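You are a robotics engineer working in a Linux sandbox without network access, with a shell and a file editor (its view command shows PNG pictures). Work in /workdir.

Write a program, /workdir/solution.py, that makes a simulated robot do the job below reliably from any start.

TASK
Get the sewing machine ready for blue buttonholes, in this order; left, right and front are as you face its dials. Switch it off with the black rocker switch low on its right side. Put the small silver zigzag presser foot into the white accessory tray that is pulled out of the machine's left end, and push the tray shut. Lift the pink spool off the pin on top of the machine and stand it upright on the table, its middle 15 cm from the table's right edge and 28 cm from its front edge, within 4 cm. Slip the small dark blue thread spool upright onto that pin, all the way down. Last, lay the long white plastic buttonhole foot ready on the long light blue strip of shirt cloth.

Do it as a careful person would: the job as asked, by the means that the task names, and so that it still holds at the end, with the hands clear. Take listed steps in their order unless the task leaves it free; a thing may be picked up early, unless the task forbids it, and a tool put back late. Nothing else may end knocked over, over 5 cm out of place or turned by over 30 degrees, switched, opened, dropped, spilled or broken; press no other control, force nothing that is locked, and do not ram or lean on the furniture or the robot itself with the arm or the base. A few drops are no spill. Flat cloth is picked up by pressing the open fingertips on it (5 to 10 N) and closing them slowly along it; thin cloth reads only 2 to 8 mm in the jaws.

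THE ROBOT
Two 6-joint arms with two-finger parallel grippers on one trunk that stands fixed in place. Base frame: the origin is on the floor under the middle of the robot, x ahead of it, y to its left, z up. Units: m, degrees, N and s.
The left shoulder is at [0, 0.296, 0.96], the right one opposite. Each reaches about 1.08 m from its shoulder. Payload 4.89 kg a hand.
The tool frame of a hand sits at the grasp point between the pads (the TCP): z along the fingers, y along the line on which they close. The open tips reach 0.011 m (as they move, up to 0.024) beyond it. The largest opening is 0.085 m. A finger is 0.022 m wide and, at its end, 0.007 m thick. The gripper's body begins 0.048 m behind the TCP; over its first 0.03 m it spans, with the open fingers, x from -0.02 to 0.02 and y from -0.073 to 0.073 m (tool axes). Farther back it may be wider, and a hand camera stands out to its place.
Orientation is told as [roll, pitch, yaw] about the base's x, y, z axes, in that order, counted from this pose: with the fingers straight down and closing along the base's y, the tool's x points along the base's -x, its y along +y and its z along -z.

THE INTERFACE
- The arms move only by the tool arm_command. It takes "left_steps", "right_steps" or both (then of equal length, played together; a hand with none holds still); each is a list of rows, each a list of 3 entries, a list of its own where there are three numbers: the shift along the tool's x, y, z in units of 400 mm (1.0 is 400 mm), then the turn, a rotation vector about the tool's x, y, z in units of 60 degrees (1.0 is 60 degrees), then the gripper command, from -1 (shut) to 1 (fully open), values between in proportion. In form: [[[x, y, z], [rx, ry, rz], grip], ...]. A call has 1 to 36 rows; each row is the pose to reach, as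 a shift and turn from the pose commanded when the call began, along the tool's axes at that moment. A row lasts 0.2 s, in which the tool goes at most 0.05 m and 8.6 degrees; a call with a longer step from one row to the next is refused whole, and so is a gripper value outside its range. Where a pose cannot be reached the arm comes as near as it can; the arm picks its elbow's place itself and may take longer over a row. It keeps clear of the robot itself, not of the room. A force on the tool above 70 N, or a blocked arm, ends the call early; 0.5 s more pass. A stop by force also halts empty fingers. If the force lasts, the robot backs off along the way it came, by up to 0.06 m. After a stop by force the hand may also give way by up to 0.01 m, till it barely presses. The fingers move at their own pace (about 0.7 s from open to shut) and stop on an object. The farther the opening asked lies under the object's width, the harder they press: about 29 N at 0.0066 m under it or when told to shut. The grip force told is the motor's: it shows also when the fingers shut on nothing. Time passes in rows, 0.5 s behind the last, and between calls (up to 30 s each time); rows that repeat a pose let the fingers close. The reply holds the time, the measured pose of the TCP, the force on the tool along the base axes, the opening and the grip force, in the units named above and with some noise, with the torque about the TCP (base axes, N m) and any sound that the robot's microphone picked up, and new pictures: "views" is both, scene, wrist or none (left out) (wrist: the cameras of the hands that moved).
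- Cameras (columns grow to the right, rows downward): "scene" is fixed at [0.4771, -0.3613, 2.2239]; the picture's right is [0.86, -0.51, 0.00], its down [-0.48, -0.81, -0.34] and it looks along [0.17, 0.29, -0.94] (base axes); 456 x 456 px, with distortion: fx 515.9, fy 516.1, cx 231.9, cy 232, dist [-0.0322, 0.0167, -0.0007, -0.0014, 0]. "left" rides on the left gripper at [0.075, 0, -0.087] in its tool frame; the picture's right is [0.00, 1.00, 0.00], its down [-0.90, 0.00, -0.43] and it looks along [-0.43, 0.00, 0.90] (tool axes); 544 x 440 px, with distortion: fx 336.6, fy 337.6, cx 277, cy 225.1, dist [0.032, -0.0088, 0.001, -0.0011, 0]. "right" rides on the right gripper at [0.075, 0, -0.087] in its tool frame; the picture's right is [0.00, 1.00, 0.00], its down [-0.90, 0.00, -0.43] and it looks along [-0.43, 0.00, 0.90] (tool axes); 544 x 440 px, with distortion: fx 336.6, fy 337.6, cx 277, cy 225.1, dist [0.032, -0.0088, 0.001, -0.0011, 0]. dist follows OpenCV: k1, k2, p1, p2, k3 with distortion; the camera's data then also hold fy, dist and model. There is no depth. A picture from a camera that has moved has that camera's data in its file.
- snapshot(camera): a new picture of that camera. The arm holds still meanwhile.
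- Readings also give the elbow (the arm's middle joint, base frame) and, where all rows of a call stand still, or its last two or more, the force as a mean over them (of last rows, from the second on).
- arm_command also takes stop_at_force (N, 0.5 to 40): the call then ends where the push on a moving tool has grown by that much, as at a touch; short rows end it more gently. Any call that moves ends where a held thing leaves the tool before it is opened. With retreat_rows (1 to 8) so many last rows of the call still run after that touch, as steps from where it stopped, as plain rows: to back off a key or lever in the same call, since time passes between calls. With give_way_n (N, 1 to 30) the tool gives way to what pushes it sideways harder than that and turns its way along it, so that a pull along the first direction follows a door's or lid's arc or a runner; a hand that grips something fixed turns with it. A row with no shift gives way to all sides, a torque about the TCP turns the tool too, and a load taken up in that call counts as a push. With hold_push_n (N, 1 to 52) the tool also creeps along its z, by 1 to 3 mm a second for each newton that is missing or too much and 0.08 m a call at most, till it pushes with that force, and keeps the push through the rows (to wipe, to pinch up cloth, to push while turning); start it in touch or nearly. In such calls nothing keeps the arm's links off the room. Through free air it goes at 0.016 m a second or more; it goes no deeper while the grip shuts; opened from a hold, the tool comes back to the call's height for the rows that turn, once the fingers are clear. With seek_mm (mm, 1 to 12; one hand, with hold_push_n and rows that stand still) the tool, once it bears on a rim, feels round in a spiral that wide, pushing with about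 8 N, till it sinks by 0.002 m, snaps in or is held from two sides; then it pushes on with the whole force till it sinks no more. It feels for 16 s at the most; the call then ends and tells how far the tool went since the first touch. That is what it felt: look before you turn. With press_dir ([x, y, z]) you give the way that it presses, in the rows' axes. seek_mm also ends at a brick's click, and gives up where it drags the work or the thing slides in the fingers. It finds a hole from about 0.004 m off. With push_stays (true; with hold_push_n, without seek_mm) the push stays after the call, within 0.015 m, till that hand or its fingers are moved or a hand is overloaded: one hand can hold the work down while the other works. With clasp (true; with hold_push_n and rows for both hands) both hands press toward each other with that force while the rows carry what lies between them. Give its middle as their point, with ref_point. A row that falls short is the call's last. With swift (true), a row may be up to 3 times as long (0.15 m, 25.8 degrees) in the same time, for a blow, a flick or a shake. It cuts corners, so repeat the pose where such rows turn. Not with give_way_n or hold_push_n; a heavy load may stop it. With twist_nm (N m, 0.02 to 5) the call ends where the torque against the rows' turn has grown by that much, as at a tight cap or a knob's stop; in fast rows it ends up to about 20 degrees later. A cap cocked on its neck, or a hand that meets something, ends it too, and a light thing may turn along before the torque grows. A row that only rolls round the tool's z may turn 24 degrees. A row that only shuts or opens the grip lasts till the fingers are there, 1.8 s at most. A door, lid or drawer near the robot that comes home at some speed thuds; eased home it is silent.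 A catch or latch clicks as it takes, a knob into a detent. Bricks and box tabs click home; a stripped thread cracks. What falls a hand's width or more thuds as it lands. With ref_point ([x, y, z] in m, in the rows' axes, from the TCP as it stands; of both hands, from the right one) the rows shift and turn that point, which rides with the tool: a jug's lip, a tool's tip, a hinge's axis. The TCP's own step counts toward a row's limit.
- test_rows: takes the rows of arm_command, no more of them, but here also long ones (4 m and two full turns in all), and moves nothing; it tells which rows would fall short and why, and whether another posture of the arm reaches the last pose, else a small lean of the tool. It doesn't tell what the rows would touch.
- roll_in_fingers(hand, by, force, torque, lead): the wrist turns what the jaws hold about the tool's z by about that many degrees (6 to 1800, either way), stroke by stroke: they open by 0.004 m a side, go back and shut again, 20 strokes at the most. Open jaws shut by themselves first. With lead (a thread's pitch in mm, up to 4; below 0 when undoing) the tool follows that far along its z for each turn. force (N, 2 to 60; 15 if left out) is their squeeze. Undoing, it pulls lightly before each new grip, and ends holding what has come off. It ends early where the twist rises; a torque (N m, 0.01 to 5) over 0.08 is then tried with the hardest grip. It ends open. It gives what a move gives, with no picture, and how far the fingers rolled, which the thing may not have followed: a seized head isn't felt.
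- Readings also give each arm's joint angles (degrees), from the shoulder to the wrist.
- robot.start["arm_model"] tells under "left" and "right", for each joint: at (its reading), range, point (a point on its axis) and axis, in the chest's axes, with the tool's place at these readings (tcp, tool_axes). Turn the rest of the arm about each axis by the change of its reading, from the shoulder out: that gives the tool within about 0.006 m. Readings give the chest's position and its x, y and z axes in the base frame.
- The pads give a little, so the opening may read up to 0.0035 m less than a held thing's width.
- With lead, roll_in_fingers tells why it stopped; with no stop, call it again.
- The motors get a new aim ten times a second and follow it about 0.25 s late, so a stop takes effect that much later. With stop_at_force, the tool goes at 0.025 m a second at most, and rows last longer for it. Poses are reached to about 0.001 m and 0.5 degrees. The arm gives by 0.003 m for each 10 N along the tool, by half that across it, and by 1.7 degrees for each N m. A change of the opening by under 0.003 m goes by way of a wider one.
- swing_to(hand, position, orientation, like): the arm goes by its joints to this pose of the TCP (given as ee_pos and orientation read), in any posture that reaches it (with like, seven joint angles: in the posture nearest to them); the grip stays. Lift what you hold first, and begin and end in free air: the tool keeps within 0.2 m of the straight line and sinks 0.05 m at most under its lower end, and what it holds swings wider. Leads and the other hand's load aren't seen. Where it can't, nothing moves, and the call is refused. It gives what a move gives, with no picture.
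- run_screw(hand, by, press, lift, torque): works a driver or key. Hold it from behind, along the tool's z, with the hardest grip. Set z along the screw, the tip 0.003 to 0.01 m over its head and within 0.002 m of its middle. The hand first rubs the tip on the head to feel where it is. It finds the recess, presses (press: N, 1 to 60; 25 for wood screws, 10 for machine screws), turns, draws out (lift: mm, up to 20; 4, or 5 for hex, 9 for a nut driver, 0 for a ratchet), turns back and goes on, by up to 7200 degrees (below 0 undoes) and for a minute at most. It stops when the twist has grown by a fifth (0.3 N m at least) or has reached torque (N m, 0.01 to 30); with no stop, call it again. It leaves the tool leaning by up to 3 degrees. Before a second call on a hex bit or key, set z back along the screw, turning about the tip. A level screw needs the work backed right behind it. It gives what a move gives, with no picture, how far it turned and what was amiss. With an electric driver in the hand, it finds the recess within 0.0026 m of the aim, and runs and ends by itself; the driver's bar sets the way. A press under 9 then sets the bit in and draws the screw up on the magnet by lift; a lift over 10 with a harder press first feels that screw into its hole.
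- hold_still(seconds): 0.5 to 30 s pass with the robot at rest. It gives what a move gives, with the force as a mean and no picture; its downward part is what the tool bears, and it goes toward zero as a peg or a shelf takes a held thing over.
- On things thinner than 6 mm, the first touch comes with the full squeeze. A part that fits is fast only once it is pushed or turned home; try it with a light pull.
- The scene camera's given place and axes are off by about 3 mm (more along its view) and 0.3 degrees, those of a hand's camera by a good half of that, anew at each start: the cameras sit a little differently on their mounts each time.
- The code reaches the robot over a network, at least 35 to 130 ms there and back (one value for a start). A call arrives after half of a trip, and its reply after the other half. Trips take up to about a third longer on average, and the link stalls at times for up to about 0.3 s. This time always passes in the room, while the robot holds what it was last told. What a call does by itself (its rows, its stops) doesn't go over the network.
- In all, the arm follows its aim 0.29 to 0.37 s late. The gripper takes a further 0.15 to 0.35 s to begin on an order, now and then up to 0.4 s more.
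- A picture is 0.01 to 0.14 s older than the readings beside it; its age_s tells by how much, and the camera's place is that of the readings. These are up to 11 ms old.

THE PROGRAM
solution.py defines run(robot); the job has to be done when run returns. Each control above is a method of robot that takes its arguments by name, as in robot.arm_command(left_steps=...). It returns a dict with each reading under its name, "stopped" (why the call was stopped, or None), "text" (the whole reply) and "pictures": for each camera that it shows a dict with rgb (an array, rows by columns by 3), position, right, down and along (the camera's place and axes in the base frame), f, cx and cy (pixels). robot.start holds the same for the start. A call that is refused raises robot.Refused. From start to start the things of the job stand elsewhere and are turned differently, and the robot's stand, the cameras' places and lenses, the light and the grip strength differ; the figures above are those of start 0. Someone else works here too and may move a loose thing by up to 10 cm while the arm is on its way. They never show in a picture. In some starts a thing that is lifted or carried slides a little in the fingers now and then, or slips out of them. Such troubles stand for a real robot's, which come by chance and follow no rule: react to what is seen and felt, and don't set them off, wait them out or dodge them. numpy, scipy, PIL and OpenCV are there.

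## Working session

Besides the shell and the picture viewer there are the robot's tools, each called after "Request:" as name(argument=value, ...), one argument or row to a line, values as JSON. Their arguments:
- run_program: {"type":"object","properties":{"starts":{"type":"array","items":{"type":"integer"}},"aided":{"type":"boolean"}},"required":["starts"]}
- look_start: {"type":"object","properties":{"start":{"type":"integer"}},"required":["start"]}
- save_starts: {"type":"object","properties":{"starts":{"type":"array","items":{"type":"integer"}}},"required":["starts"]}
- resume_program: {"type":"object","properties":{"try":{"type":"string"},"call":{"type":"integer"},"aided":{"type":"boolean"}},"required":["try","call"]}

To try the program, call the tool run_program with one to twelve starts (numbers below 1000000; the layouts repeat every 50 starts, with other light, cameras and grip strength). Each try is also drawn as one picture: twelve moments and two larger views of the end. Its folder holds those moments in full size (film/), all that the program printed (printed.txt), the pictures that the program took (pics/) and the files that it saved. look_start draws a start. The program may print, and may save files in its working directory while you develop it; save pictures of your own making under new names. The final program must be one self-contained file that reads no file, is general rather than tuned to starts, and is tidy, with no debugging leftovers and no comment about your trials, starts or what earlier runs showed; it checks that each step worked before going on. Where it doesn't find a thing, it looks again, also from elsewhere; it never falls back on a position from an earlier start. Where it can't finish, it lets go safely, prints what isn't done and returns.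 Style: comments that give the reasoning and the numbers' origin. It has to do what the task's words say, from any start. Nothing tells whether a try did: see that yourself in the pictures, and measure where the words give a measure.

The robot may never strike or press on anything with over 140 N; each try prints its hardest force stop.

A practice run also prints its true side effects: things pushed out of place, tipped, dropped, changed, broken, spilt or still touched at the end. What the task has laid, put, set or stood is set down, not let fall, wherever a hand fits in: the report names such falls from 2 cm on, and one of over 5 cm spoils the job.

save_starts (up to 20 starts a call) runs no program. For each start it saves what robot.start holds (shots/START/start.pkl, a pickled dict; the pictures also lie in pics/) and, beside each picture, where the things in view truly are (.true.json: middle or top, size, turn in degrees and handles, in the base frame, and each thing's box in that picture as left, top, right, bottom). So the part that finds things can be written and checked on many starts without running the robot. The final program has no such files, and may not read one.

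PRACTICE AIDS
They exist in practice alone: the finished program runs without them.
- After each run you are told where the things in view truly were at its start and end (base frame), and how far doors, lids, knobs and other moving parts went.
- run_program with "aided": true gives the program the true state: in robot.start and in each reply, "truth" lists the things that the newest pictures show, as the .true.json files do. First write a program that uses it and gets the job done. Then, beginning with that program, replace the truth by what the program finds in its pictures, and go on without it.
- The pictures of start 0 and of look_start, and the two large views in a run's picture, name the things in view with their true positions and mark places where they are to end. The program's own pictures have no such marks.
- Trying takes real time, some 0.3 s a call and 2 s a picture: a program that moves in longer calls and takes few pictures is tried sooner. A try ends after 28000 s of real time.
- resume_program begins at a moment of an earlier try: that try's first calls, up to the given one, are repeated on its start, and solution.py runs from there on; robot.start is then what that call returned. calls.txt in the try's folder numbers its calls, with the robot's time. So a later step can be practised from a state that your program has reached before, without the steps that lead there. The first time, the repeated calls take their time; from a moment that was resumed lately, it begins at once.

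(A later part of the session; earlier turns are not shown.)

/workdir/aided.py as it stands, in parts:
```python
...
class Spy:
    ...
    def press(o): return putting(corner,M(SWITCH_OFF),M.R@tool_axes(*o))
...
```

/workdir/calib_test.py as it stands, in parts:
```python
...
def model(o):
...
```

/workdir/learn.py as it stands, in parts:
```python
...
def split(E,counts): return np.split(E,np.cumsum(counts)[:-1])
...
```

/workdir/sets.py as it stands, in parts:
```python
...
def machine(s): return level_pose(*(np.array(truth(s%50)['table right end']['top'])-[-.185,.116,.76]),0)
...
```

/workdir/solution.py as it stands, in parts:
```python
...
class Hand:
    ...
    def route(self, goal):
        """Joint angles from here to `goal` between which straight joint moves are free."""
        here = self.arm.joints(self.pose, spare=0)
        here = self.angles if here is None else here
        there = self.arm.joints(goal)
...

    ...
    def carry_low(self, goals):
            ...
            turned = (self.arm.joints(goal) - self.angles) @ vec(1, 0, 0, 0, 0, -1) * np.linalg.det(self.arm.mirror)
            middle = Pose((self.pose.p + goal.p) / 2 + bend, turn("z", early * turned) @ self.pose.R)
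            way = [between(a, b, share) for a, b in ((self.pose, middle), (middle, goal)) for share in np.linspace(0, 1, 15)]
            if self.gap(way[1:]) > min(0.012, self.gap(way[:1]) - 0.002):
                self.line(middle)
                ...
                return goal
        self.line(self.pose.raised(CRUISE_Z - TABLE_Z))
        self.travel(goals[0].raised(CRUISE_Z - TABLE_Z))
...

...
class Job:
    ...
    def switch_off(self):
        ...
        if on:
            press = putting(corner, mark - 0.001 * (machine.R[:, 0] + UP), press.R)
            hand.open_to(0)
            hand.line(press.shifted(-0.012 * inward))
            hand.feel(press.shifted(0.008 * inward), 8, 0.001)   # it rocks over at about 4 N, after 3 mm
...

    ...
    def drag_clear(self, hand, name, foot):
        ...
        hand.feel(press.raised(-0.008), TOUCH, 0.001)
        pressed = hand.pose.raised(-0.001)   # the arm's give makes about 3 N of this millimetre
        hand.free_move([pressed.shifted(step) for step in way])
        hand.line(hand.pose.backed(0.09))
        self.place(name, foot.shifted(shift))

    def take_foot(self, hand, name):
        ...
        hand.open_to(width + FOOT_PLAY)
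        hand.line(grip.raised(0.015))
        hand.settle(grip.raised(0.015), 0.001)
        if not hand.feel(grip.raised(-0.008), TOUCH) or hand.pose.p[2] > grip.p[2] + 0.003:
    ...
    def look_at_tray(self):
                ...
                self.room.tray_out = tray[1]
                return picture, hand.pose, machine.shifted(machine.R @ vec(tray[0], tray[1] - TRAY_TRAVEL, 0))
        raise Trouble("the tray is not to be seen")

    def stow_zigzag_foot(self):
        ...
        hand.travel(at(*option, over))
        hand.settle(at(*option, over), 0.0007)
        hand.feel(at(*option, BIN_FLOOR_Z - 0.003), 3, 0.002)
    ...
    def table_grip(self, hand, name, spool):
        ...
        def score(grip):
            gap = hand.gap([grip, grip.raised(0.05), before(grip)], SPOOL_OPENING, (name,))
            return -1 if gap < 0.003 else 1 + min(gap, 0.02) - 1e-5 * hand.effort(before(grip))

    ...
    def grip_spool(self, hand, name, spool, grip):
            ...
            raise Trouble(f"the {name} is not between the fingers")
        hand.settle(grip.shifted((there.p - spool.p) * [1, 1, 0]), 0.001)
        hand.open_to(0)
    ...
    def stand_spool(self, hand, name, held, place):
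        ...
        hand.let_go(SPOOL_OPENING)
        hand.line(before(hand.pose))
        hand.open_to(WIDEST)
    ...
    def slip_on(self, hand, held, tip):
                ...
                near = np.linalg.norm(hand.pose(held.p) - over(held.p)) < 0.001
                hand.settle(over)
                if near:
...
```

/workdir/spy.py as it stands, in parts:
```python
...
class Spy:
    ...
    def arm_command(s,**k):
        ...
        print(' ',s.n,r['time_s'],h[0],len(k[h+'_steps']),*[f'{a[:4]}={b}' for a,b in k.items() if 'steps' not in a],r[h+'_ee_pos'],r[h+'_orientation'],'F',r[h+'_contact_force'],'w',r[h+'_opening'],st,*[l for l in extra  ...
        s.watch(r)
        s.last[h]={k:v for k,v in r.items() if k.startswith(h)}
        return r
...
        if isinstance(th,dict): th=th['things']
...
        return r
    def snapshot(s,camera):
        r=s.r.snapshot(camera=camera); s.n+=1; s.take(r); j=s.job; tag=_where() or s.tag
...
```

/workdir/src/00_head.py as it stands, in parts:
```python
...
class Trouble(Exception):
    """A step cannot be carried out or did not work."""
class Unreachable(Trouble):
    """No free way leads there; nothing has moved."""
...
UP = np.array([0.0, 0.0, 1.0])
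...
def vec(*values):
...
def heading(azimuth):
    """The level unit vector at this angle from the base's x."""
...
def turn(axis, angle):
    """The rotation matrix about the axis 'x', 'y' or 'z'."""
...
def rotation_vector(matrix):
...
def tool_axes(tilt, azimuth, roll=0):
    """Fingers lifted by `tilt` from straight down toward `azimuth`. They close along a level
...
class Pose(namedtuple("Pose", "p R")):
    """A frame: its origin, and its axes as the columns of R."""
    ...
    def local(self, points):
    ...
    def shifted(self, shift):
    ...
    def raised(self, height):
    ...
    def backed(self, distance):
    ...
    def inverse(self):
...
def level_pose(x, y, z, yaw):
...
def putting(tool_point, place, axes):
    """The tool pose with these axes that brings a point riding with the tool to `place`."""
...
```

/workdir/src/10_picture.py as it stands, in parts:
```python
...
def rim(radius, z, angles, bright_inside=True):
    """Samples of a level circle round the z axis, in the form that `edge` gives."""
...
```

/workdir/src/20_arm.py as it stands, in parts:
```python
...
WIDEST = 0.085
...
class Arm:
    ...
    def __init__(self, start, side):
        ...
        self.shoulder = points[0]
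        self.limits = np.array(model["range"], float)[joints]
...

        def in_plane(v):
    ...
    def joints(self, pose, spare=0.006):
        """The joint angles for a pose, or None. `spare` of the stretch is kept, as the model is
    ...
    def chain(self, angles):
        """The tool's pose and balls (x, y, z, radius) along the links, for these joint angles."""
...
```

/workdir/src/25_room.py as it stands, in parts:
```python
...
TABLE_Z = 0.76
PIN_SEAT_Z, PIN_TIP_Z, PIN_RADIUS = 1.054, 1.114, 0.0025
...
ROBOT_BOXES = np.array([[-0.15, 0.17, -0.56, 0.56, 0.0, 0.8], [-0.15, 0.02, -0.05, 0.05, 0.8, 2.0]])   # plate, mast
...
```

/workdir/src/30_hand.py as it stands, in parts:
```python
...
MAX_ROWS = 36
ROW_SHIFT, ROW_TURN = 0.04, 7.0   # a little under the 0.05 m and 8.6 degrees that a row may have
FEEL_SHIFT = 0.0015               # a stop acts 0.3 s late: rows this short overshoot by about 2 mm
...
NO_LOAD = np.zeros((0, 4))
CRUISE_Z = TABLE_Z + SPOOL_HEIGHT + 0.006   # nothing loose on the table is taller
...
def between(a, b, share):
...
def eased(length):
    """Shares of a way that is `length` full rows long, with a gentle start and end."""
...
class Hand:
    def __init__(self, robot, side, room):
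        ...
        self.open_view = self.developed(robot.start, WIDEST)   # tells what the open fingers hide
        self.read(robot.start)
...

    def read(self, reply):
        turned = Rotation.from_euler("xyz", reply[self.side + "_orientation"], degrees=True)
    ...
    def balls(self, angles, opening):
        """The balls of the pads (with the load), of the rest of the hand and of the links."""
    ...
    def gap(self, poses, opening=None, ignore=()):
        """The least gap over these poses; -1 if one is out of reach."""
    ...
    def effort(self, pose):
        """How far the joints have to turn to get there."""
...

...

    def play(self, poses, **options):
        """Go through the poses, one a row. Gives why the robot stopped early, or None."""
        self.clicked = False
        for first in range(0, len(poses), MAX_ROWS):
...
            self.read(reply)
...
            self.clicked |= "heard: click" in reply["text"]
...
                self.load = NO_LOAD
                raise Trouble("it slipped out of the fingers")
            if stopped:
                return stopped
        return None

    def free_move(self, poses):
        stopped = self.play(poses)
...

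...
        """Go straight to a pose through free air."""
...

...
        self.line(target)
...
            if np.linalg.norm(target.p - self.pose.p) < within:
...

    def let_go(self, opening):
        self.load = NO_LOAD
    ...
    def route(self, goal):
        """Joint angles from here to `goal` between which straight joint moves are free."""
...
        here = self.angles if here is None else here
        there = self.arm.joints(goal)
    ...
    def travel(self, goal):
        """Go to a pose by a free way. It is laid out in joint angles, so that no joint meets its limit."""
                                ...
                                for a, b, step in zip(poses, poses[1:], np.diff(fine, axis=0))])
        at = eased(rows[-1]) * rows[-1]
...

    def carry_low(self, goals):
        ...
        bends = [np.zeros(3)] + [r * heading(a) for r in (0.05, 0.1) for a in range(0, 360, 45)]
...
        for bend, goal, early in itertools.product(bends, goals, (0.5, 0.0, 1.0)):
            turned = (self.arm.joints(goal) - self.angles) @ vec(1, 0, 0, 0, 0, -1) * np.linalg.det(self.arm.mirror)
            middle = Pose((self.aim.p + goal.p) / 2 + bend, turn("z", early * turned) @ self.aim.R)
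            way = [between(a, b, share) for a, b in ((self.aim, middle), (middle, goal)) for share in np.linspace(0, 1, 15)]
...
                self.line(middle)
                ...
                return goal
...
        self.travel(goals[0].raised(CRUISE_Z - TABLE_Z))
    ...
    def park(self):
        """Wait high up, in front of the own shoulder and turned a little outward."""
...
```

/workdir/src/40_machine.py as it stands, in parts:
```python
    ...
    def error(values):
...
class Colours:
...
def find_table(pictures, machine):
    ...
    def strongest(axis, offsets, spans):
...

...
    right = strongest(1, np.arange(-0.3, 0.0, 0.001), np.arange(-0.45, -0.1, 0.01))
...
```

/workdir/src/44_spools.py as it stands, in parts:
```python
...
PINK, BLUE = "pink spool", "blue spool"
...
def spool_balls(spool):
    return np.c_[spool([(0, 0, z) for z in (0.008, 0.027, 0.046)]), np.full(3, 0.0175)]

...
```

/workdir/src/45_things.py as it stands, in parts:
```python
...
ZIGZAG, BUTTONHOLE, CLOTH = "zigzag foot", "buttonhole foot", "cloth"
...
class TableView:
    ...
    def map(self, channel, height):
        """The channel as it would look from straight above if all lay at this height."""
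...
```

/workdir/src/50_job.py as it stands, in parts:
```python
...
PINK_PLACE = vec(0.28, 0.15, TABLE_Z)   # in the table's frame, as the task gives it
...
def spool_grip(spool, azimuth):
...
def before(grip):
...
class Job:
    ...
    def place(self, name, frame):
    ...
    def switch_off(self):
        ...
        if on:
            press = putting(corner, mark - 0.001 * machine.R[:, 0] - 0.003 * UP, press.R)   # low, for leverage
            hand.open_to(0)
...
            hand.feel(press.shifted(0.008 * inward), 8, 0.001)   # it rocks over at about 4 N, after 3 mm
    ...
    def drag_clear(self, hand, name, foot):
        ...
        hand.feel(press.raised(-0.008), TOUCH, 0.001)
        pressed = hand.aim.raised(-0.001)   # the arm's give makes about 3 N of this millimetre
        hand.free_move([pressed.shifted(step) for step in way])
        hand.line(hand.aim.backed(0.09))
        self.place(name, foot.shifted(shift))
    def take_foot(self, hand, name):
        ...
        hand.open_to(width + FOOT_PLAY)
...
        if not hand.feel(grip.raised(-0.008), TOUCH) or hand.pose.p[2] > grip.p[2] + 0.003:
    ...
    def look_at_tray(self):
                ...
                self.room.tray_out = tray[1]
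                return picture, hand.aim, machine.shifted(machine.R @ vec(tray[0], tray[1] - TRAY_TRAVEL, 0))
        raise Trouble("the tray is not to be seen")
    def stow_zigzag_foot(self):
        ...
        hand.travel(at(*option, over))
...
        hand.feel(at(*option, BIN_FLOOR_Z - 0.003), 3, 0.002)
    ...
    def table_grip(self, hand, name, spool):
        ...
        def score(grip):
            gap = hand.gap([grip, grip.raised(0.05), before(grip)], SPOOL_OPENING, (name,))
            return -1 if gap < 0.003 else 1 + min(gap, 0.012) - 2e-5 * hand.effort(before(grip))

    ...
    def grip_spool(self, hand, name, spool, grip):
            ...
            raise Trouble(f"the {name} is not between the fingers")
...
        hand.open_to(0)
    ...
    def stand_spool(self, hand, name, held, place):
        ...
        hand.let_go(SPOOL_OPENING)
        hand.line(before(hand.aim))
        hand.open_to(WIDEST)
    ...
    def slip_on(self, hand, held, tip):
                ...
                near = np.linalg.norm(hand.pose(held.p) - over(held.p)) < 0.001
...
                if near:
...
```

```bash
cd /workdir && cat runs/012_start0/printed.txt
```

```text
  1 3.5 l 10 [0.4202, 0.405, 1.218] [-0.1, 0.0, 0.0] F [0.4, -0.9, 0.3] w 0.0852  
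1 {} [-0.3, 0.5, 0.4, 0.16] [-0.3, 0.6, 0.4, 0.16] [-0.3, 0.5, 0.4, 0.16]
1 {} [-0.3, 0.5, 0.4, 0.16] [-0.3, 0.5, 0.4, 0.16] [-0.3, 0.5, 0.4, 0.16]
4 {} [-0.3, 0.5, 0.3, 0.24] [-0.3, 0.5, 0.4, 0.16] [-0.3, 0.5, 0.4, 0.16]
4 {} [1.6, -0.0, 0.9, 0.11] [1.6, -0.1, 0.8, 0.16] [1.6, -0.1, 0.8, 0.16]
4 {} [0.4, -0.0, -0.5, 0.24] [0.4, 0.1, -0.5, 0.16] [0.4, 0.1, -0.5, 0.16]
4 {} [0.4, 0.5, -1.8, 0.16] [0.4, 0.5, -2.2, 0.16] [0.4, 0.5, -2.3, 0.16]
4 {} [0.9, -0.7, -1.8, 0.24] [0.9, -0.8, -1.6, 0.16] [0.9, -0.7, -1.7, 0.16]
4 {} [1.5, -0.3, -1.2, 0.11] [1.6, -0.4, -1.4, 0.16] [1.6, -0.4, -1.4, 0.16]
2 {} [2.1, -0.3, -1.5, 0.11] [2.0, -0.4, -1.3, 0.16] [2.1, -0.4, -1.4, 0.16]
2 {} [0.4, 0.1, -0.5, 0.16] [0.4, 0.1, -0.5, 0.16] [0.4, 0.1, -0.5, 0.16]
2 {} [-0.6, 0.1, -0.5, 0.16] [-0.6, 0.1, -0.5, 0.16] [-0.6, 0.1, -0.5, 0.16]
2 {} [-1.1, -0.5, -1.7, 0.11] [-1.1, -0.4, -1.4, 0.16] [-1.0, -0.5, -1.4, 0.16]
2 {} [-1.0, -0.9, -0.4, 0.16] [-1.0, -0.8, -0.4, 0.16] [-1.0, -0.9, -0.4, 0.16]
2 {} [-0.0, -0.9, -0.4, 0.16] [-0.0, -0.8, -0.4, 0.11] [-0.0, -0.9, -0.4, 0.16]
2 {} [-0.5, -0.2, -0.3, 0.16] [-0.5, -0.2, -0.3, 0.16] [-0.5, -0.2, -0.3, 0.16]
2 {} [0.5, -0.2, -0.3, 0.16] [0.5, -0.2, -0.3, 0.16] [0.5, -0.2, -0.3, 0.16]
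tiny
1 {} [0.2, -0.2, -0.3, 0.16] [0.2, -0.2, -0.3, 0.16] [0.2, -0.2, -0.3, 0.16]
1 {} [0.5, -0.2, -0.3, 0.16] [0.5, -0.2, -0.3, 0.16] [0.5, -0.2, -0.3, 0.16]
1 {} [0.2, -0.1, 0.5, 0.16] [0.2, -0.1, 0.5, 0.16] [0.2, -0.1, 0.5, 0.16]
1 {} [0.6, -0.1, -0.3, 0.16] [0.6, -0.1, -0.4, 0.16] [0.6, -0.1, -0.4, 0.16]
1 {} [0.3, -0.1, -0.4, 0.16] [0.3, -0.1, -0.4, 0.16] [0.3, -0.1, -0.4, 0.16]
1 {} [0.6, -0.1, -0.4, 0.16] [0.6, -0.1, -0.4, 0.16] [0.6, -0.1, -0.4, 0.16]
down
5 {'stop_at_force': 5} [0.1, -0.2, -0.7, 0.16] [0.1, -0.2, -0.7, 0.16] [0.1, -0.2, -0.7, 0.16]
5 {'stop_at_force': 5} [0.8, -0.7, 0.1, 0.11] [0.7, -0.5, 0.3, 0.16] [0.7, -0.6, 0.2, 0.16]
5 {'stop_at_force': 5} [0.1, -0.1, 0.4, 0.16] [0.1, -0.1, 0.4, 0.16] [0.1, -0.1, 0.4, 0.16]
5 {'stop_at_force': 5} [-0.2, -0.3, -0.8, 0.16] [-0.2, -0.3, -0.9, 0.16] [-0.2, -0.3, -0.9, 0.16]
5 {'stop_at_force': 5} [0.7, -0.6, 0.2, 0.16] [0.8, -0.6, 0.1, 0.11] [0.8, -0.6, 0.1, 0.16]
5 {'stop_at_force': 5} [0.7, -0.8, 0.1, 0.16] [0.7, -0.8, 0.0, 0.16] [0.7, -0.8, 0.0, 0.16]
5 {'stop_at_force': 5} [-0.0, -0.5, -0.8, 0.16] [-0.1, -0.5, -0.9, 0.16] [-0.1, -0.5, -0.9, 0.16]
5 {'stop_at_force': 5} [-0.0, -1.7, -0.3, 0.11] [0.1, -1.6, -0.3, 0.11] [0.1, -1.6, -0.3, 0.16]
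5 {'stop_at_force': 5} [-0.5, -0.1, 0.6, 0.16] [-0.5, -0.1, 0.6, 0.16] [-0.5, -0.1, 0.7, 0.16]
none
2 {} [-0.5, -0.1, 0.7, 0.16] [-0.5, -0.1, 0.7, 0.16] [-0.5, -0.1, 0.7, 0.16]
2 {} [-0.5, -0.1, 0.7, 0.16] [-0.5, -0.1, 0.7, 0.16] [-0.5, -0.1, 0.7, 0.16]
2 {} [-0.5, -0.1, 0.6, 0.16] [-0.5, -0.1, 0.7, 0.16] [-0.5, -0.1, 0.7, 0.16]
```

```bash
cd /workdir && python3 - <<'E'
p='src/20_arm.py'; s=open(p).read()
s=s.replace('''        self.limits = np.array(model["range"], float)[joints]
''','''        self.limits = np.array(model["range"], float)[joints]
        self.limits[4, 1] = 125   # bent farther, the wrist swings the open fingers close under the forearm
''')
open(p,'w').write(s)

p='src/30_hand.py'; s=open(p).read()
s=s.replace('''        self.read(robot.start)

''','''        self.read(robot.start)
        self.aim = self.pose           # the pose last commanded, from which the next rows count

''')
a=s.index('    def play('); b=s.index('    def let_go(')
s=s[:a]+'''    def rows(self, poses):
        return {self.side + "_steps": [[(self.aim.local(pose.p) / 0.4).tolist(),
                                        (rotation_vector(self.aim.R.T @ pose.R) / 60).tolist(), self.grip] for pose in poses]}

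    def play(self, poses, **options):
        """Go through the poses, one a row. Gives why the robot stopped early, or None."""
        self.clicked = False
        for first in range(0, len(poses), MAX_ROWS):
            part = poses[first:first + MAX_ROWS]
            reply = self.robot.arm_command(**self.rows(part), **options)
            self.read(reply)
            short = np.linalg.norm(self.pose.p - part[-1].p) > 0.012
            stopped = reply["stopped"] or ("short of its aim" if short else None)
            # The tool rests up to 2 mm off its aim, differently each time. So the aim is reckoned on
            # and only drawn a little toward the reading, unless a stop has changed it.
            self.aim = between(part[-1], self.pose, 1 if stopped else 0.25)
            self.clicked |= "heard: click" in reply["text"]
            if self.holding and (self.opening < 0.002 or "left the tool" in (stopped or "")):
                self.load = NO_LOAD
                raise Trouble("it slipped out of the fingers")
            if stopped:
                return stopped
        return None

    def free_move(self, poses):
        stopped = self.play(poses)
        if stopped or np.linalg.norm(self.force) > 20:
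            raise Trouble(f"the {self.side} arm met something ({stopped or 'it feels a push'})")

    def line(self, target):
        """Go straight to a pose through free air."""
        length = max(np.linalg.norm(target.p - self.aim.p) / ROW_SHIFT,
                     np.linalg.norm(rotation_vector(target.R @ self.aim.R.T)) / ROW_TURN)
        self.free_move([between(self.aim, target, share) for share in eased(length)])

    def settle(self, target, within):
        """Go to a pose and take out what is left of the error. The next move keeps the correction."""
        self.line(target)
        for _ in range(4):
            self.aim = between(self.aim, self.pose, 0.7)
            if np.linalg.norm(target.p - self.pose.p) < within:
                break
            self.line(target)

    def feel(self, target, force, row_shift=FEEL_SHIFT):
        """Go slowly toward a pose. Tells whether a touch of this force ended the move."""
        count = max(2, math.ceil(np.linalg.norm(target.p - self.aim.p) / row_shift))
        stopped = self.play([between(self.aim, target, (k + 1) / count) for k in range(count)], stop_at_force=force)
        if stopped and "as much as was asked" not in stopped:
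            raise Trouble(f"the {self.side} arm met something ({stopped})")
        return stopped is not None

    def open_to(self, opening):
        grip = float(np.clip(2 * opening / WIDEST - 1, -1, 1))
        if grip != self.grip:
            self.grip = grip
            if self.play([self.aim]):   # a stop halts the fingers on their way
                self.play([self.aim])

'''+s[b:]
s=s.replace('''        here = self.arm.joints(self.pose, spare=0)
''','''        here = self.arm.joints(self.aim, spare=0)
''')
s=s.replace('''        at = eased(rows[-1]) * rows[-1]
        self.free_move([self.arm.chain(j)[0] for j in np.column_stack([np.interp(at, rows, c) for c in fine.T])])
''','''        at = eased(rows[-1]) * rows[-1]
        poses = [self.arm.chain(j)[0] for j in np.column_stack([np.interp(at, rows, c) for c in fine.T])]
        if "fall short" in self.robot.test_rows(**self.rows(poses[::math.ceil(len(poses) / MAX_ROWS)]))["text"]:
            raise Unreachable(f"the {self.side} arm cannot follow the way")
        self.free_move(poses)
''')
s=s.replace("middle = Pose((self.pose.p + goal.p) / 2 + bend, turn(\"z\", early * turned) @ self.pose.R)","middle = Pose((self.aim.p + goal.p) / 2 + bend, turn(\"z\", early * turned) @ self.aim.R)")
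s=s.replace("for a, b in ((self.pose, middle), (middle, goal))","for a, b in ((self.aim, middle), (middle, goal))")
s=s.replace("self.line(self.pose.raised(CRUISE_Z - TABLE_Z))","self.line(self.aim.raised(CRUISE_Z - TABLE_Z))")
s=s.replace("            if self.gap(way[1:]) > min(0.012, self.gap(way[:1]) - 0.002):","            if all(self.gap(pair) > need for pair in zip(way, way[1:])):")
s=s.replace("        for bend, goal, early in itertools","        need = min(0.012, self.gap([self.aim]) - 0.002)\n        for bend, goal, early in itertools")
open(p,'w').write(s)

p='src/40_machine.py'; s=open(p).read()
s=s.replace('''    # The machine stands at the table's back and near its right end.
    front = strongest(0, np.arange(-0.7, -0.25, 0.001), np.arange(-0.05, 0.5, 0.01))''','''    # The machine stands at the table's back and near its right end. The robot's own plate is about
    # as high as the table, so the search begins 4 cm ahead of that.
    nearest_x = max(-0.7, ROBOT_BOXES[0, 1] + 0.04 - machine.p[0])
    front = strongest(0, np.arange(nearest_x, -0.25, 0.001), np.arange(-0.05, 0.5, 0.01))''')
open(p,'w').write(s)

p='src/50_job.py'; s=open(p).read()
s=s.replace('hand.pose.raised(','hand.aim.raised(').replace('hand.pose.backed(','hand.aim.backed(').replace('before(hand.pose)','before(hand.aim)')
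s=s.replace('''mark - 0.001 * (machine.R[:, 0] + UP), press.R)
            hand.open_to(0)
            hand.line(press.shifted(-0.012 * inward))''','''mark - 0.001 * machine.R[:, 0] - 0.003 * UP, press.R)   # low, for leverage
            hand.open_to(0)
            hand.settle(press.shifted(-0.012 * inward), 0.0012)''')
s=s.replace('''        hand.line(grip.raised(0.015))
        hand.settle(grip.raised(0.015), 0.001)''','''        hand.settle(grip.raised(0.015), 0.0012)''')
s=s.replace("hand.settle(at(*option, over), 0.0007)","hand.settle(at(*option, over), 0.001)").replace("hand.settle(over)","hand.settle(over, 0.0005)")
s=s.replace("hand.settle(grip.shifted((there.p - spool.p) * [1, 1, 0]), 0.001)","hand.settle(grip.shifted((there.p - spool.p) * [1, 1, 0]), 0.0012)")
s=s.replace("1 + min(gap, 0.02) - 1e-5 * hand.effort(before(grip))","1 + min(gap, 0.012) - 2e-5 * hand.effort(before(grip))")
s=s.replace("return picture, hand.pose, machine","return picture, hand.aim, machine")
open(p,'w').write(s)

s=open('spy.py').read()
s=s.replace('''    def snapshot(s,camera):''','''    def test_rows(s,**k):
        r=s.r.test_rows(**k); s.n+=1
        if 'every row' not in r['text']: print(' ',s.n,'TEST',r['text'][:250])
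        return r
    def snapshot(s,camera):''')
s=s.replace('''        s.last[h]={k:v''','''        s.watch(r)
        s.last[h]={k:v''')
s=s.replace('''    def test_rows(s''','''    def watch(s,r):
        th=r.get('truth') or []
        if isinstance(th,dict): th=th['things']
        old=s.__dict__.setdefault('old',{})
        for n in ('zigzag presser foot','white buttonhole foot','shirt placket strip','thread spool'):
            now=[(t['centre'],t.get('tilt')) for t in th if t['name']==n]
            for c,tl in now:
                far=min(np.linalg.norm(np.array(c)-r[h+'_ee_pos']) for h in('left','right') if h+'_ee_pos' in r)
                if n in old and old[n] and len(old[n])>=len(now) and min(np.linalg.norm(np.array(c)-o[0]) for o in old[n])>.004 and far>.05: print('   ! MOVED',n,old[n],'->',c,tl)
            if len(now)>=len(old.get(n,[])): old[n]=now
    def test_rows(s''')
open('spy.py','w').write(s)
E
cat > t9.py <<'E'
# offline: do all the planned poses and ways exist?
from sets import *
import time
class Fake:
    def __init__(s,st): s.start=st
    def test_rows(s,**k): return {'text':'ok'}
def play(self,poses,**o):
    self.aim=self.pose=poses[-1]; self.angles=self.arm.joints(self.pose,0); self.opening=(self.grip+1)/2*WIDEST; self.force=np.zeros(3); s=len(poses); self.rowsn=getattr(self,'rowsn',0)+s
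Hand.play=play
def fr(t): return level_pose(*t['centre'][:2],.76,t['yaw']-90)
for s in map(int,sys.argv[1:]) if sys.argv[1:] else range(50):
  t0=time.time()
  try:
    T=truth(s); j=Job(Fake(start(s))); room=j.room; M=room.machine=machine(s); room.table=M.shifted(vec(-.515,-.074,0))
    j.place(BLUE,fr(T['blue'])); j.place(BUTTONHOLE,fr(T['white buttonhole foot'])); j.place(ZIGZAG,fr(T['zigzag presser foot']))
    z=j.foot_grip(j.left,ZIGZAG,j.seen[ZIGZAG]) is not None
    room.things.pop(ZIGZAG); room.tray_out=0
    j.left.park(); j.right.park()
    h,g=j.pin_grip(); h.travel(before(g)); ja=h.angles.round()
    goal=level_pose(*room.table(PINK_PLACE),0)
    h.load=spool_balls(g.inverse()@M.raised(PIN_SEAT_Z)); h.play([g.raised(.067)]); h.opening=.028
    tg=j.table_grip(h,PINK,goal); h.rowsn=0; h.travel(tg.raised(.07)); r1=h.rowsn; jb=h.angles.round(); h.load=NO_LOAD; j.place(PINK,goal); h.play([before(tg)])
    h.travel(before(g)); bg=j.table_grip(h,BLUE,j.seen[BLUE]); h.travel(before(bg)); jc=h.angles.round()
    h.load=spool_balls(bg.inverse()@j.seen[BLUE]); room.things.pop(BLUE); h.play([bg.raised(.07)]); h.rowsn=0; h.travel(g.raised(.069)); h.load=NO_LOAD
    b=[j.foot_grip(k,BUTTONHOLE,j.seen[BUTTONHOLE]) is not None for k in(j.left,j.right)]
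    print(s,M.p[:2].round(2),z,b,h.side,ja[2:],jb[4:],jc[4:],r1,h.rowsn,round(time.time()-t0,1),flush=True)
  except Exception as e: print(s,'FAIL',repr(e),flush=True)
E
python3 t9.py
```

```text
< truncated: earlier output is in /tmp/bash_jobs.1000/6557c5f96382/stdout >
ht [ 79. 162.  57. 158.] [30. 83.] [30. 94.] 20 16 13.1
6 [ 0.77 -0.03] True [True, True] right [ 92. 164.  54. 155.] [ 33. 116.] [ 31. 106.] 16 15 11.7
7 [ 0.87 -0.03] True [True, True] right [ 73. 157.  53. 154.] [ 113. -166.] [ 33. 116.] 58 18 16.3
8 [ 0.87 -0.03] True [True, True] right [ 73. 157.  53. 154.] [ 32. 112.] [ 31. 101.] 16 19 10.7
9 [ 1.02 -0.18] False [True, True] right [ 51. 151.  58. 159.] [ 118. -162.] [ 32. 111.] 59 18 18.1
10 [ 0.77 -0.03] True [True, True] right [ 92. 164.  54. 155.] [31. 76.] [ 55. 156.] 18 15 13.4
11 [ 0.87 -0.13] True [True, True] right [ 82. 163.  56. 157.] [ 55. 156.] [ 30. 101.] 14 17 10.7
12 [ 0.77 -0.03] True [True, True] right [ 92. 164.  54. 155.] [31. 76.] [ 31. 106.] 18 16 14.6
13 FAIL AttributeError("'NoneType' object has no attribute 'raised'")
14 [ 0.77 -0.03] True [True, True] right [ 92. 164.  54. 155.] [31. 76.] [ 31. 104.] 18 16 14.9
15 FAIL AttributeError("'NoneType' object has no attribute 'raised'")
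16 [ 0.92 -0.08] True [True, True] right [ 67. 156.  55. 156.] [33. 64.] [30. 93.] 21 16 15.2
17 [ 0.87 -0.03] True [True, True] right [ 73. 157.  53. 154.] [30. 92.] [30. 97.] 18 16 12.9
18 [ 0.97 -0.03] True [True, True] right [ 50. 150.  58. 158.] [35. 55.] [30. 98.] 25 18 11.5
19 [ 0.77 -0.13] True [True, True] right [100. 168.  56. 157.] [ 32. 114.] [30. 84.] 15 16 11.7
20 [ 0.77 -0.23] True [True, True] right [105. 167.  53. 154.] [45. 35.] [31. 76.] 24 16 13.8
21 [1.02 0.02] True [True, False] left [ 38. 150.  73. 170.] [42. 41.] [ 65. 165.] 28 17 12.8
22 [ 0.87 -0.08] True [True, True] right [ 78. 160.  55. 156.] [37. 51.] [30. 92.] 22 16 13.4
23 FAIL AttributeError("'NoneType' object has no attribute 'raised'")
24 [0.77 0.07] True [True, True] right [ 82. 163.  56. 157.] [ 114. -165.] [ 33. 117.] 58 15 18.9
25 [ 1.02 -0.18] True [True, True] right [ 51. 151.  58. 159.] [ 118. -162.] [ 32. 110.] 59 18 16.5
26 [ 0.97 -0.13] True [True, True] right [ 60. 154.  56. 157.] [ 32. 113.] [ 31. 106.] 15 17 11.5
27 [ 1.02 -0.18] True [True, True] right [ 51. 151.  58. 159.] [36. 52.] [ 54. 155.] 22 16 12.8
28 [0.92 0.12] True [True, False] right [ 40. 146.  57. 158.] [ 32. 112.] [ 31. 106.] 18 19 13.1
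29 [ 0.82 -0.18] True [True, True] right [ 95. 167.  58. 159.] [30. 83.] [30. 97.] 17 15 14.0
30 [ 0.87 -0.03] True [True, True] right [ 73. 157.  53. 154.] [ 32. 112.] [30. 98.] 16 19 10.6
31 [ 0.97 -0.13] True [True, True] right [ 60. 154.  56. 157.] [ 32. 113.] [49. 30.] 15 25 12.3
32 [0.92 0.12] True [True, False] right [ 40. 146.  57. 158.] [ 32. 112.] [ 31. 106.] 18 19 9.4
33 FAIL AttributeError("'NoneType' object has no attribute 'raised'")
34 [ 0.77 -0.13] True [True, True] right [100. 168.  56. 157.] [39. 46.] [30. 93.] 25 16 13.4
35 FAIL AttributeError("'NoneType' object has no attribute 'raised'")
36 [0.92 0.02] True [True, True] right [ 57. 152.  56. 157.] [ 33. 118.] [ 68. 167.] 18 16 10.8
37 [ 0.92 -0.08] True [True, True] right [ 67. 156.  55. 156.] [ 31. 102.] [30. 89.] 18 16 11.3
38 [0.77 0.17] True [True, True] right [ 68. 158.  58. 159.] [ 119. -161.] [ 33. 115.] 58 20 16.4
39 [0.82 0.02] True [True, True] right [ 79. 162.  57. 158.] [ 31. 103.] [30. 98.] 18 16 9.7
40 FAIL AttributeError("'NoneType' object has no attribute 'raised'")
41 [ 0.82 -0.08] True [True, True] right [ 88. 164.  55. 156.] [32. 66.] [ 47. 148.] 24 15 15.0
42 [ 0.87 -0.08] False [True, True] right [ 78. 160.  55. 156.] [32. 65.] [ 31. 109.] 21 16 14.9
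43 FAIL AttributeError("'NoneType' object has no attribute 'raised'")
44 [0.87 0.02] True [True, True] right [ 69. 158.  57. 158.] [30. 80.] [ 46. 146.] 20 15 13.9
45 [0.82 0.02] True [True, True] right [ 79. 162.  57. 158.] [30. 83.] [30. 97.] 20 16 14.6
46 [0.82 0.02] True [True, True] right [ 79. 162.  57. 158.] [ 34. 122.] [30. 91.] 15 19 14.7
47 [ 0.77 -0.13] True [True, True] right [100. 168.  56. 157.] [ 32. 114.] [30. 84.] 15 15 13.6
48 [ 0.82 -0.08] True [True, True] right [ 88. 164.  55. 156.] [ 31. 104.] [ 30. 100.] 16 15 13.3
Still running in the background as job /tmp/bash_jobs.1000/6557c5f96382 (pid 3401).
```

```bash
cd /workdir && head -8 /tmp/bash_jobs.1000/6557c5f96382/stdout; cat > t10.py <<'E'
exec(open('t9.py').read().split('for s in map')[0])
for s in map(int,sys.argv[1:]):
    T=truth(s); j=Job(Fake(start(s))); room=j.room; M=room.machine=machine(s); room.table=M.shifted(vec(-.515,-.074,0))
    j.place(BLUE,fr(T['blue'])); j.place(BUTTONHOLE,fr(T['white buttonhole foot'])); room.tray_out=0
    j.left.park(); j.right.park(); h=j.right
    goal=level_pose(*room.table(PINK_PLACE),0)
    print(s,'blue-goal',(j.seen[BLUE].p-goal.p).round(3),'bh',(j.seen[BUTTONHOLE].p-goal.p).round(3))
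    for ign in((),(BLUE,),(BLUE,BUTTONHOLE)):
      print('  ',[int(1000*max(-.099,h.gap([g:=spool_grip(goal,a),g.raised(.05),before(g)],.055,ign))) for a in range(-60,161,10)])
    print('  44',[int(1000*max(-.099,h.gap([g:=spool_grip(goal,a),g.raised(.05),before(g)],.040))) for a in range(-60,161,10)])
E
python3 t10.py 13 15 23 33 35 40 43
```

```text
0 [ 1.02 -0.18] True [True, True] right [ 51. 151.  58. 159.] [ 118. -162.] [ 32. 111.] 59 17 16.9
1 FAIL AttributeError("'NoneType' object has no attribute 'raised'")
2 [0.82 0.02] True [True, True] right [ 79. 162.  57. 158.] [ 31. 103.] [ 32. 110.] 18 16 12.8
3 [0.92 0.12] True [True, False] right [ 40. 146.  57. 158.] [ 32. 112.] [ 32. 111.] 18 19 9.7
4 FAIL AttributeError("'NoneType' object has no attribute 'raised'")
5 [0.82 0.02] True [True, True] right [ 79. 162.  57. 158.] [30. 83.] [30. 94.] 20 16 13.1
6 [ 0.77 -0.03] True [True, True] right [ 92. 164.  54. 155.] [ 33. 116.] [ 31. 106.] 16 15 11.7
7 [ 0.87 -0.03] True [True, True] right [ 73. 157.  53. 154.] [ 113. -166.] [ 33. 116.] 58 18 16.3
13 blue-goal [-0.011 -0.051  0.   ] bh [-0.018  0.097  0.   ]
   [-99, -99, -99, -99, -99, -99, -99, -6, -9, -99, -99, -11, -11, -5, -1, -8, -12, -9, -14, -27, -99, -99, -99]
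   [-99, -99, -99, -99, -99, -99, -99, 11, 8, -99, -99, 22, 30, 30, 30, 30, 30, 26, 6, -27, -99, -99, -99]
   [-99, -99, -99, -99, -99, -99, -99, 11, 8, -99, -99, 22, 30, 30, 30, 30, 30, 26, 6, -27, -99, -99, -99]
  44 [-99, -99, -99, -99, -99, -99, -99, -9, -14, -99, -99, -11, -14, -9, -5, -12, -14, -10, -13, -27, -99, -99, -99]
15 blue-goal [ 0.008 -0.054  0.   ] bh [-0.04   0.071  0.   ]
   [-99, -99, -99, -99, -99, -99, -99, 2, -99, -99, -11, -13, -12, -12, -14, -7, -1, -9, -14, -27, -55, -83, -99]
   [-99, -99, -99, -99, -99, -99, -99, 11, -99, -99, 9, 21, 30, 30, 30, 30, 30, 26, 6, -27, -55, -83, -99]
   [-99, -99, -99, -99, -99, -99, -99, 11, -99, -99, 9, 21, 30, 30, 30, 30, 30, 26, 6, -27, -55, -83, -99]
  44 [-99, -99, -99, -99, -99, -99, -99, 7, -99, -99, -14, -18, -10, -12, -17, -11, -5, -13, -16, -27, -55, -83, -99]
23 blue-goal [-0.04  -0.051  0.   ] bh [-0.035  0.051  0.   ]
   [-99, -99, -99, -99, -99, -99, -99, -10, -99, -99, -11, -5, -7, -17, -16, -6, -17, -18, -8, -27, -56, -83, -97]
   [-99, -99, -99, -99, -99, -99, -99, 10, -99, -99, 10, 17, 21, 25, 29, 30, 26, 22, 6, -27, -56, -83, -97]
   [-99, -99, -99, -99, -99, -99, -99, 10, -99, -99, 10, 20, 30, 30, 30, 30, 30, 26, 6, -27, -56, -83, -97]
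  44 [-99, -99, -99, -99, -99, -99, -99, -12, -99, -99, -14, -5, -10, -18, -13, -8, -16, -13, -4, -27, -56, -83, -97]
33 blue-goal [-0.008 -0.055  0.   ] bh [-0.024  0.18   0.   ]
   [-99, -99, -99, -99, -99, -99, 2, -5, -99, -99, -13, -11, -15, -10, -1, -7, -14, -13, -12, -27, -56, -83, -99]
   [-99, -99, -99, -99, -99, -99, 14, 10, -99, -99, 10, 20, 30, 30, 30, 30, 30, 26, 6, -27, -56, -83, -99]
   [-99, -99, -99, -99, -99, -99, 14, 10, -99, -99, 10, 20, 30, 30, 30, 30, 30, 26, 6, -27, -56, -83, -99]
  44 [-99, -99, -99, -99, -99, -99, 1, -6, -99, -99, -14, -10, -17, -14, -5, -11, -17, -13, -10, -27, -56, -83, -99]
35 blue-goal [ 0.05  -0.019  0.   ] bh [-0.037  0.102  0.   ]
   [-99, -99, -99, -99, -99, -99, -99, 11, 8, -99, -99, 0, 0, 1, 0, -6, -10, -13, -13, -27, -99, -99, -99]
   [-99, -99, -99, -99, -99, -99, -99, 11, 8, -99, -99, 22, 23, 25, 27, 30, 30, 26, 6, -27, -99, -99, -99]
   [-99, -99, -99, -99, -99, -99, -99, 11, 8, -99, -99, 22, 30, 30, 30, 30, 30, 26, 6, -27, -99, -99, -99]
  44 [-99, -99, -99, -99, -99, -99, -99, 11, 8, -99, -99, 6, 7, 7, 0, -8, -13, -17, -11, -27, -99, -99, -99]
40 blue-goal [-0.033 -0.056  0.   ] bh [0.004 0.066 0.   ]
   [-99, -99, -99, -99, -99, -99, -99, -19, -99, -99, -18, -9, -4, -10, -19, -13, -9, -20, -15, -27, -55, -83, -99]
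   [-99, -99, -99, -99, -99, -99, -99, 11, -99, -99, 9, 21, 30, 30, 30, 30, 30, 26, 6, -27, -55, -83, -99]
   [-99, -99, -99, -99, -99, -99, -99, 11, -99, -99, 9, 21, 30, 30, 30, 30, 30, 26, 6, -27, -55, -83, -99]
  44 [-99, -99, -99, -99, -99, -99, -99, -17, -99, -99, -18, -12, -4, -13, -18, -10, -11, -17, -11, -27, -55, -83, -99]
43 blue-goal [-0.05  -0.059  0.   ] bh [0.041 0.088 0.   ]
   [-99, -99, -99, -99, -99, -99, -11, -3, -99, -99, -12, -8, -12, -10, -6, -4, -11, -9, 0, -27, -56, -99, -99]
   [-99, -99, -99, -99, -99, -99, 13, 9, -99, -99, 10, 20, 30, 30, 30, 30, 27, 23, 6, -27, -56, -99, -99]
   [-99, -99, -99, -99, -99, -99, 13, 9, -99, -99, 10, 20, 30, 30, 30, 30, 30, 26, 6, -27, -56, -99, -99]
  44 [-99, -99, -99, -99, -99, -99, -5, -3, -99, -99, -12, -8, -12, -10, -3, -3, -5, -2, 5, -27, -56, -99, -99]
```

```bash
cd /workdir && python3 - <<'E'
p='src/44_spools.py'; s=open(p).read()
s=s.replace('''    return np.c_[spool([(0, 0, z) for z in (0.008, 0.027, 0.046)]), np.full(3, 0.0175)]''','''    centres = np.vstack([rim(0.0075, z, range(0, 360, 60))[:, 0] for z in (0.007, 0.02, 0.034, 0.047)])
    return np.c_[spool(centres), np.full(len(centres), 0.009)]''')
open(p,'w').write(s)
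E
cat > t10.py <<'E'
exec(open('t9.py').read().split('for s in map')[0])
def sg(spool,az,tilt,hh): return putting(vec(0,0,.01),spool.p+hh*UP,tool_axes(tilt,az,180))
def quick(h,ps,ign):
    js=[h.arm.joints(p) for p in ps]
    if any(j is None for j in js) or js[0][5]*js[-1][5]<0: return -.099
    pads,rest,links=h.balls(js[0],.046)
    return h.room.gap(pads,np.vstack([rest,links]),ign)
for s in map(int,sys.argv[1:]):
    T=truth(s); j=Job(Fake(start(s))); room=j.room; M=room.machine=machine(s); room.table=M.shifted(vec(-.515,-.074,0))
    room.tray_out=0; h=j.right if s!=21 else j.left
    out=[]
    for tilt,hh in((60,.031),(60,.037),(55,.036),(52,.036)):
        room.things={}; j.place(BLUE,fr(T['blue'])); j.place(BUTTONHOLE,fr(T['white buttonhole foot']))
        goal=level_pose(*room.table(PINK_PLACE),0)
        shifts=[np.zeros(3)]+[r*heading(a) for r in(.012,.024) for a in range(0,360,45)]
        sh=max(shifts,key=lambda d:min(.045,room.gap(spool_balls(goal.shifted(d)),NO_LOAD))-.6*np.linalg.norm(d)); goal=goal.shifted(sh)
        a=max(quick(h,[g:=sg(goal,az,tilt,hh),before(g)],()) for az in range(30,131,10))
        j.place(PINK,goal)
        b=max(quick(h,[g:=sg(j.seen[BLUE],az,tilt,hh),before(g)],(BLUE,)) for az in range(30,131,10))
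        el=max([0]+[x[2] for az in range(-60,90,5) if (x:=h.arm.joints(sg(M.raised(PIN_SEAT_Z+.07),az,tilt,hh))) is not None and 0<x[5]<168])
        out.append((int(a*1000),int(b*1000),int(el)))
    print(s,out,flush=True)
E
python3 t10.py 0 1 4 7 9 13 15 21 23 24 25 28 33 35 38 40 43 49
```

```text
0 [(9, 29, 46), (13, 35, 45), (13, 36, 41), (13, 36, 38)]
1 [(0, 29, 71), (1, 35, 71), (7, 37, 67), (10, 39, 65)]
4 [(26, 25, 80), (24, 28, 80), (23, 27, 77), (22, 27, 75)]
7 [(0, 29, 71), (3, 30, 71), (2, 29, 67), (3, 28, 65)]
9 [(2, 29, 46), (2, 35, 45), (6, 37, 41), (9, 39, 38)]
13 [(-3, 29, 53), (1, 35, 52), (7, 37, 48), (9, 39, 46)]
15 [(-2, 29, 71), (0, 35, 71), (2, 37, 67), (5, 38, 65)]
21 [(-99, -99, 24), (-99, -99, 23), (-99, -99, 14), (-99, -99, 0)]
23 [(4, 29, 85), (7, 35, 84), (7, 37, 82), (7, 37, 80)]
24 [(8, 29, 79), (13, 31, 78), (12, 29, 75), (12, 28, 73)]
25 [(-2, 29, 46), (3, 35, 45), (6, 37, 41), (9, 39, 38)]
28 [(29, 29, 35), (35, 35, 34), (36, 37, 29), (36, 39, 24)]
33 [(0, 29, 75), (3, 35, 75), (6, 37, 72), (10, 39, 70)]
35 [(7, 6, 53), (6, 6, 52), (7, 6, 48), (7, 6, 46)]
38 [(1, 28, 65), (5, 28, 64), (4, 28, 61), (4, 28, 59)]
40 [(0, 29, 71), (2, 35, 71), (5, 37, 67), (7, 39, 65)]
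43 [(3, 29, 64), (6, 35, 64), (5, 37, 61), (5, 39, 59)]
49 [(23, 26, 89), (25, 27, 89), (24, 27, 86), (24, 27, 84)]
```

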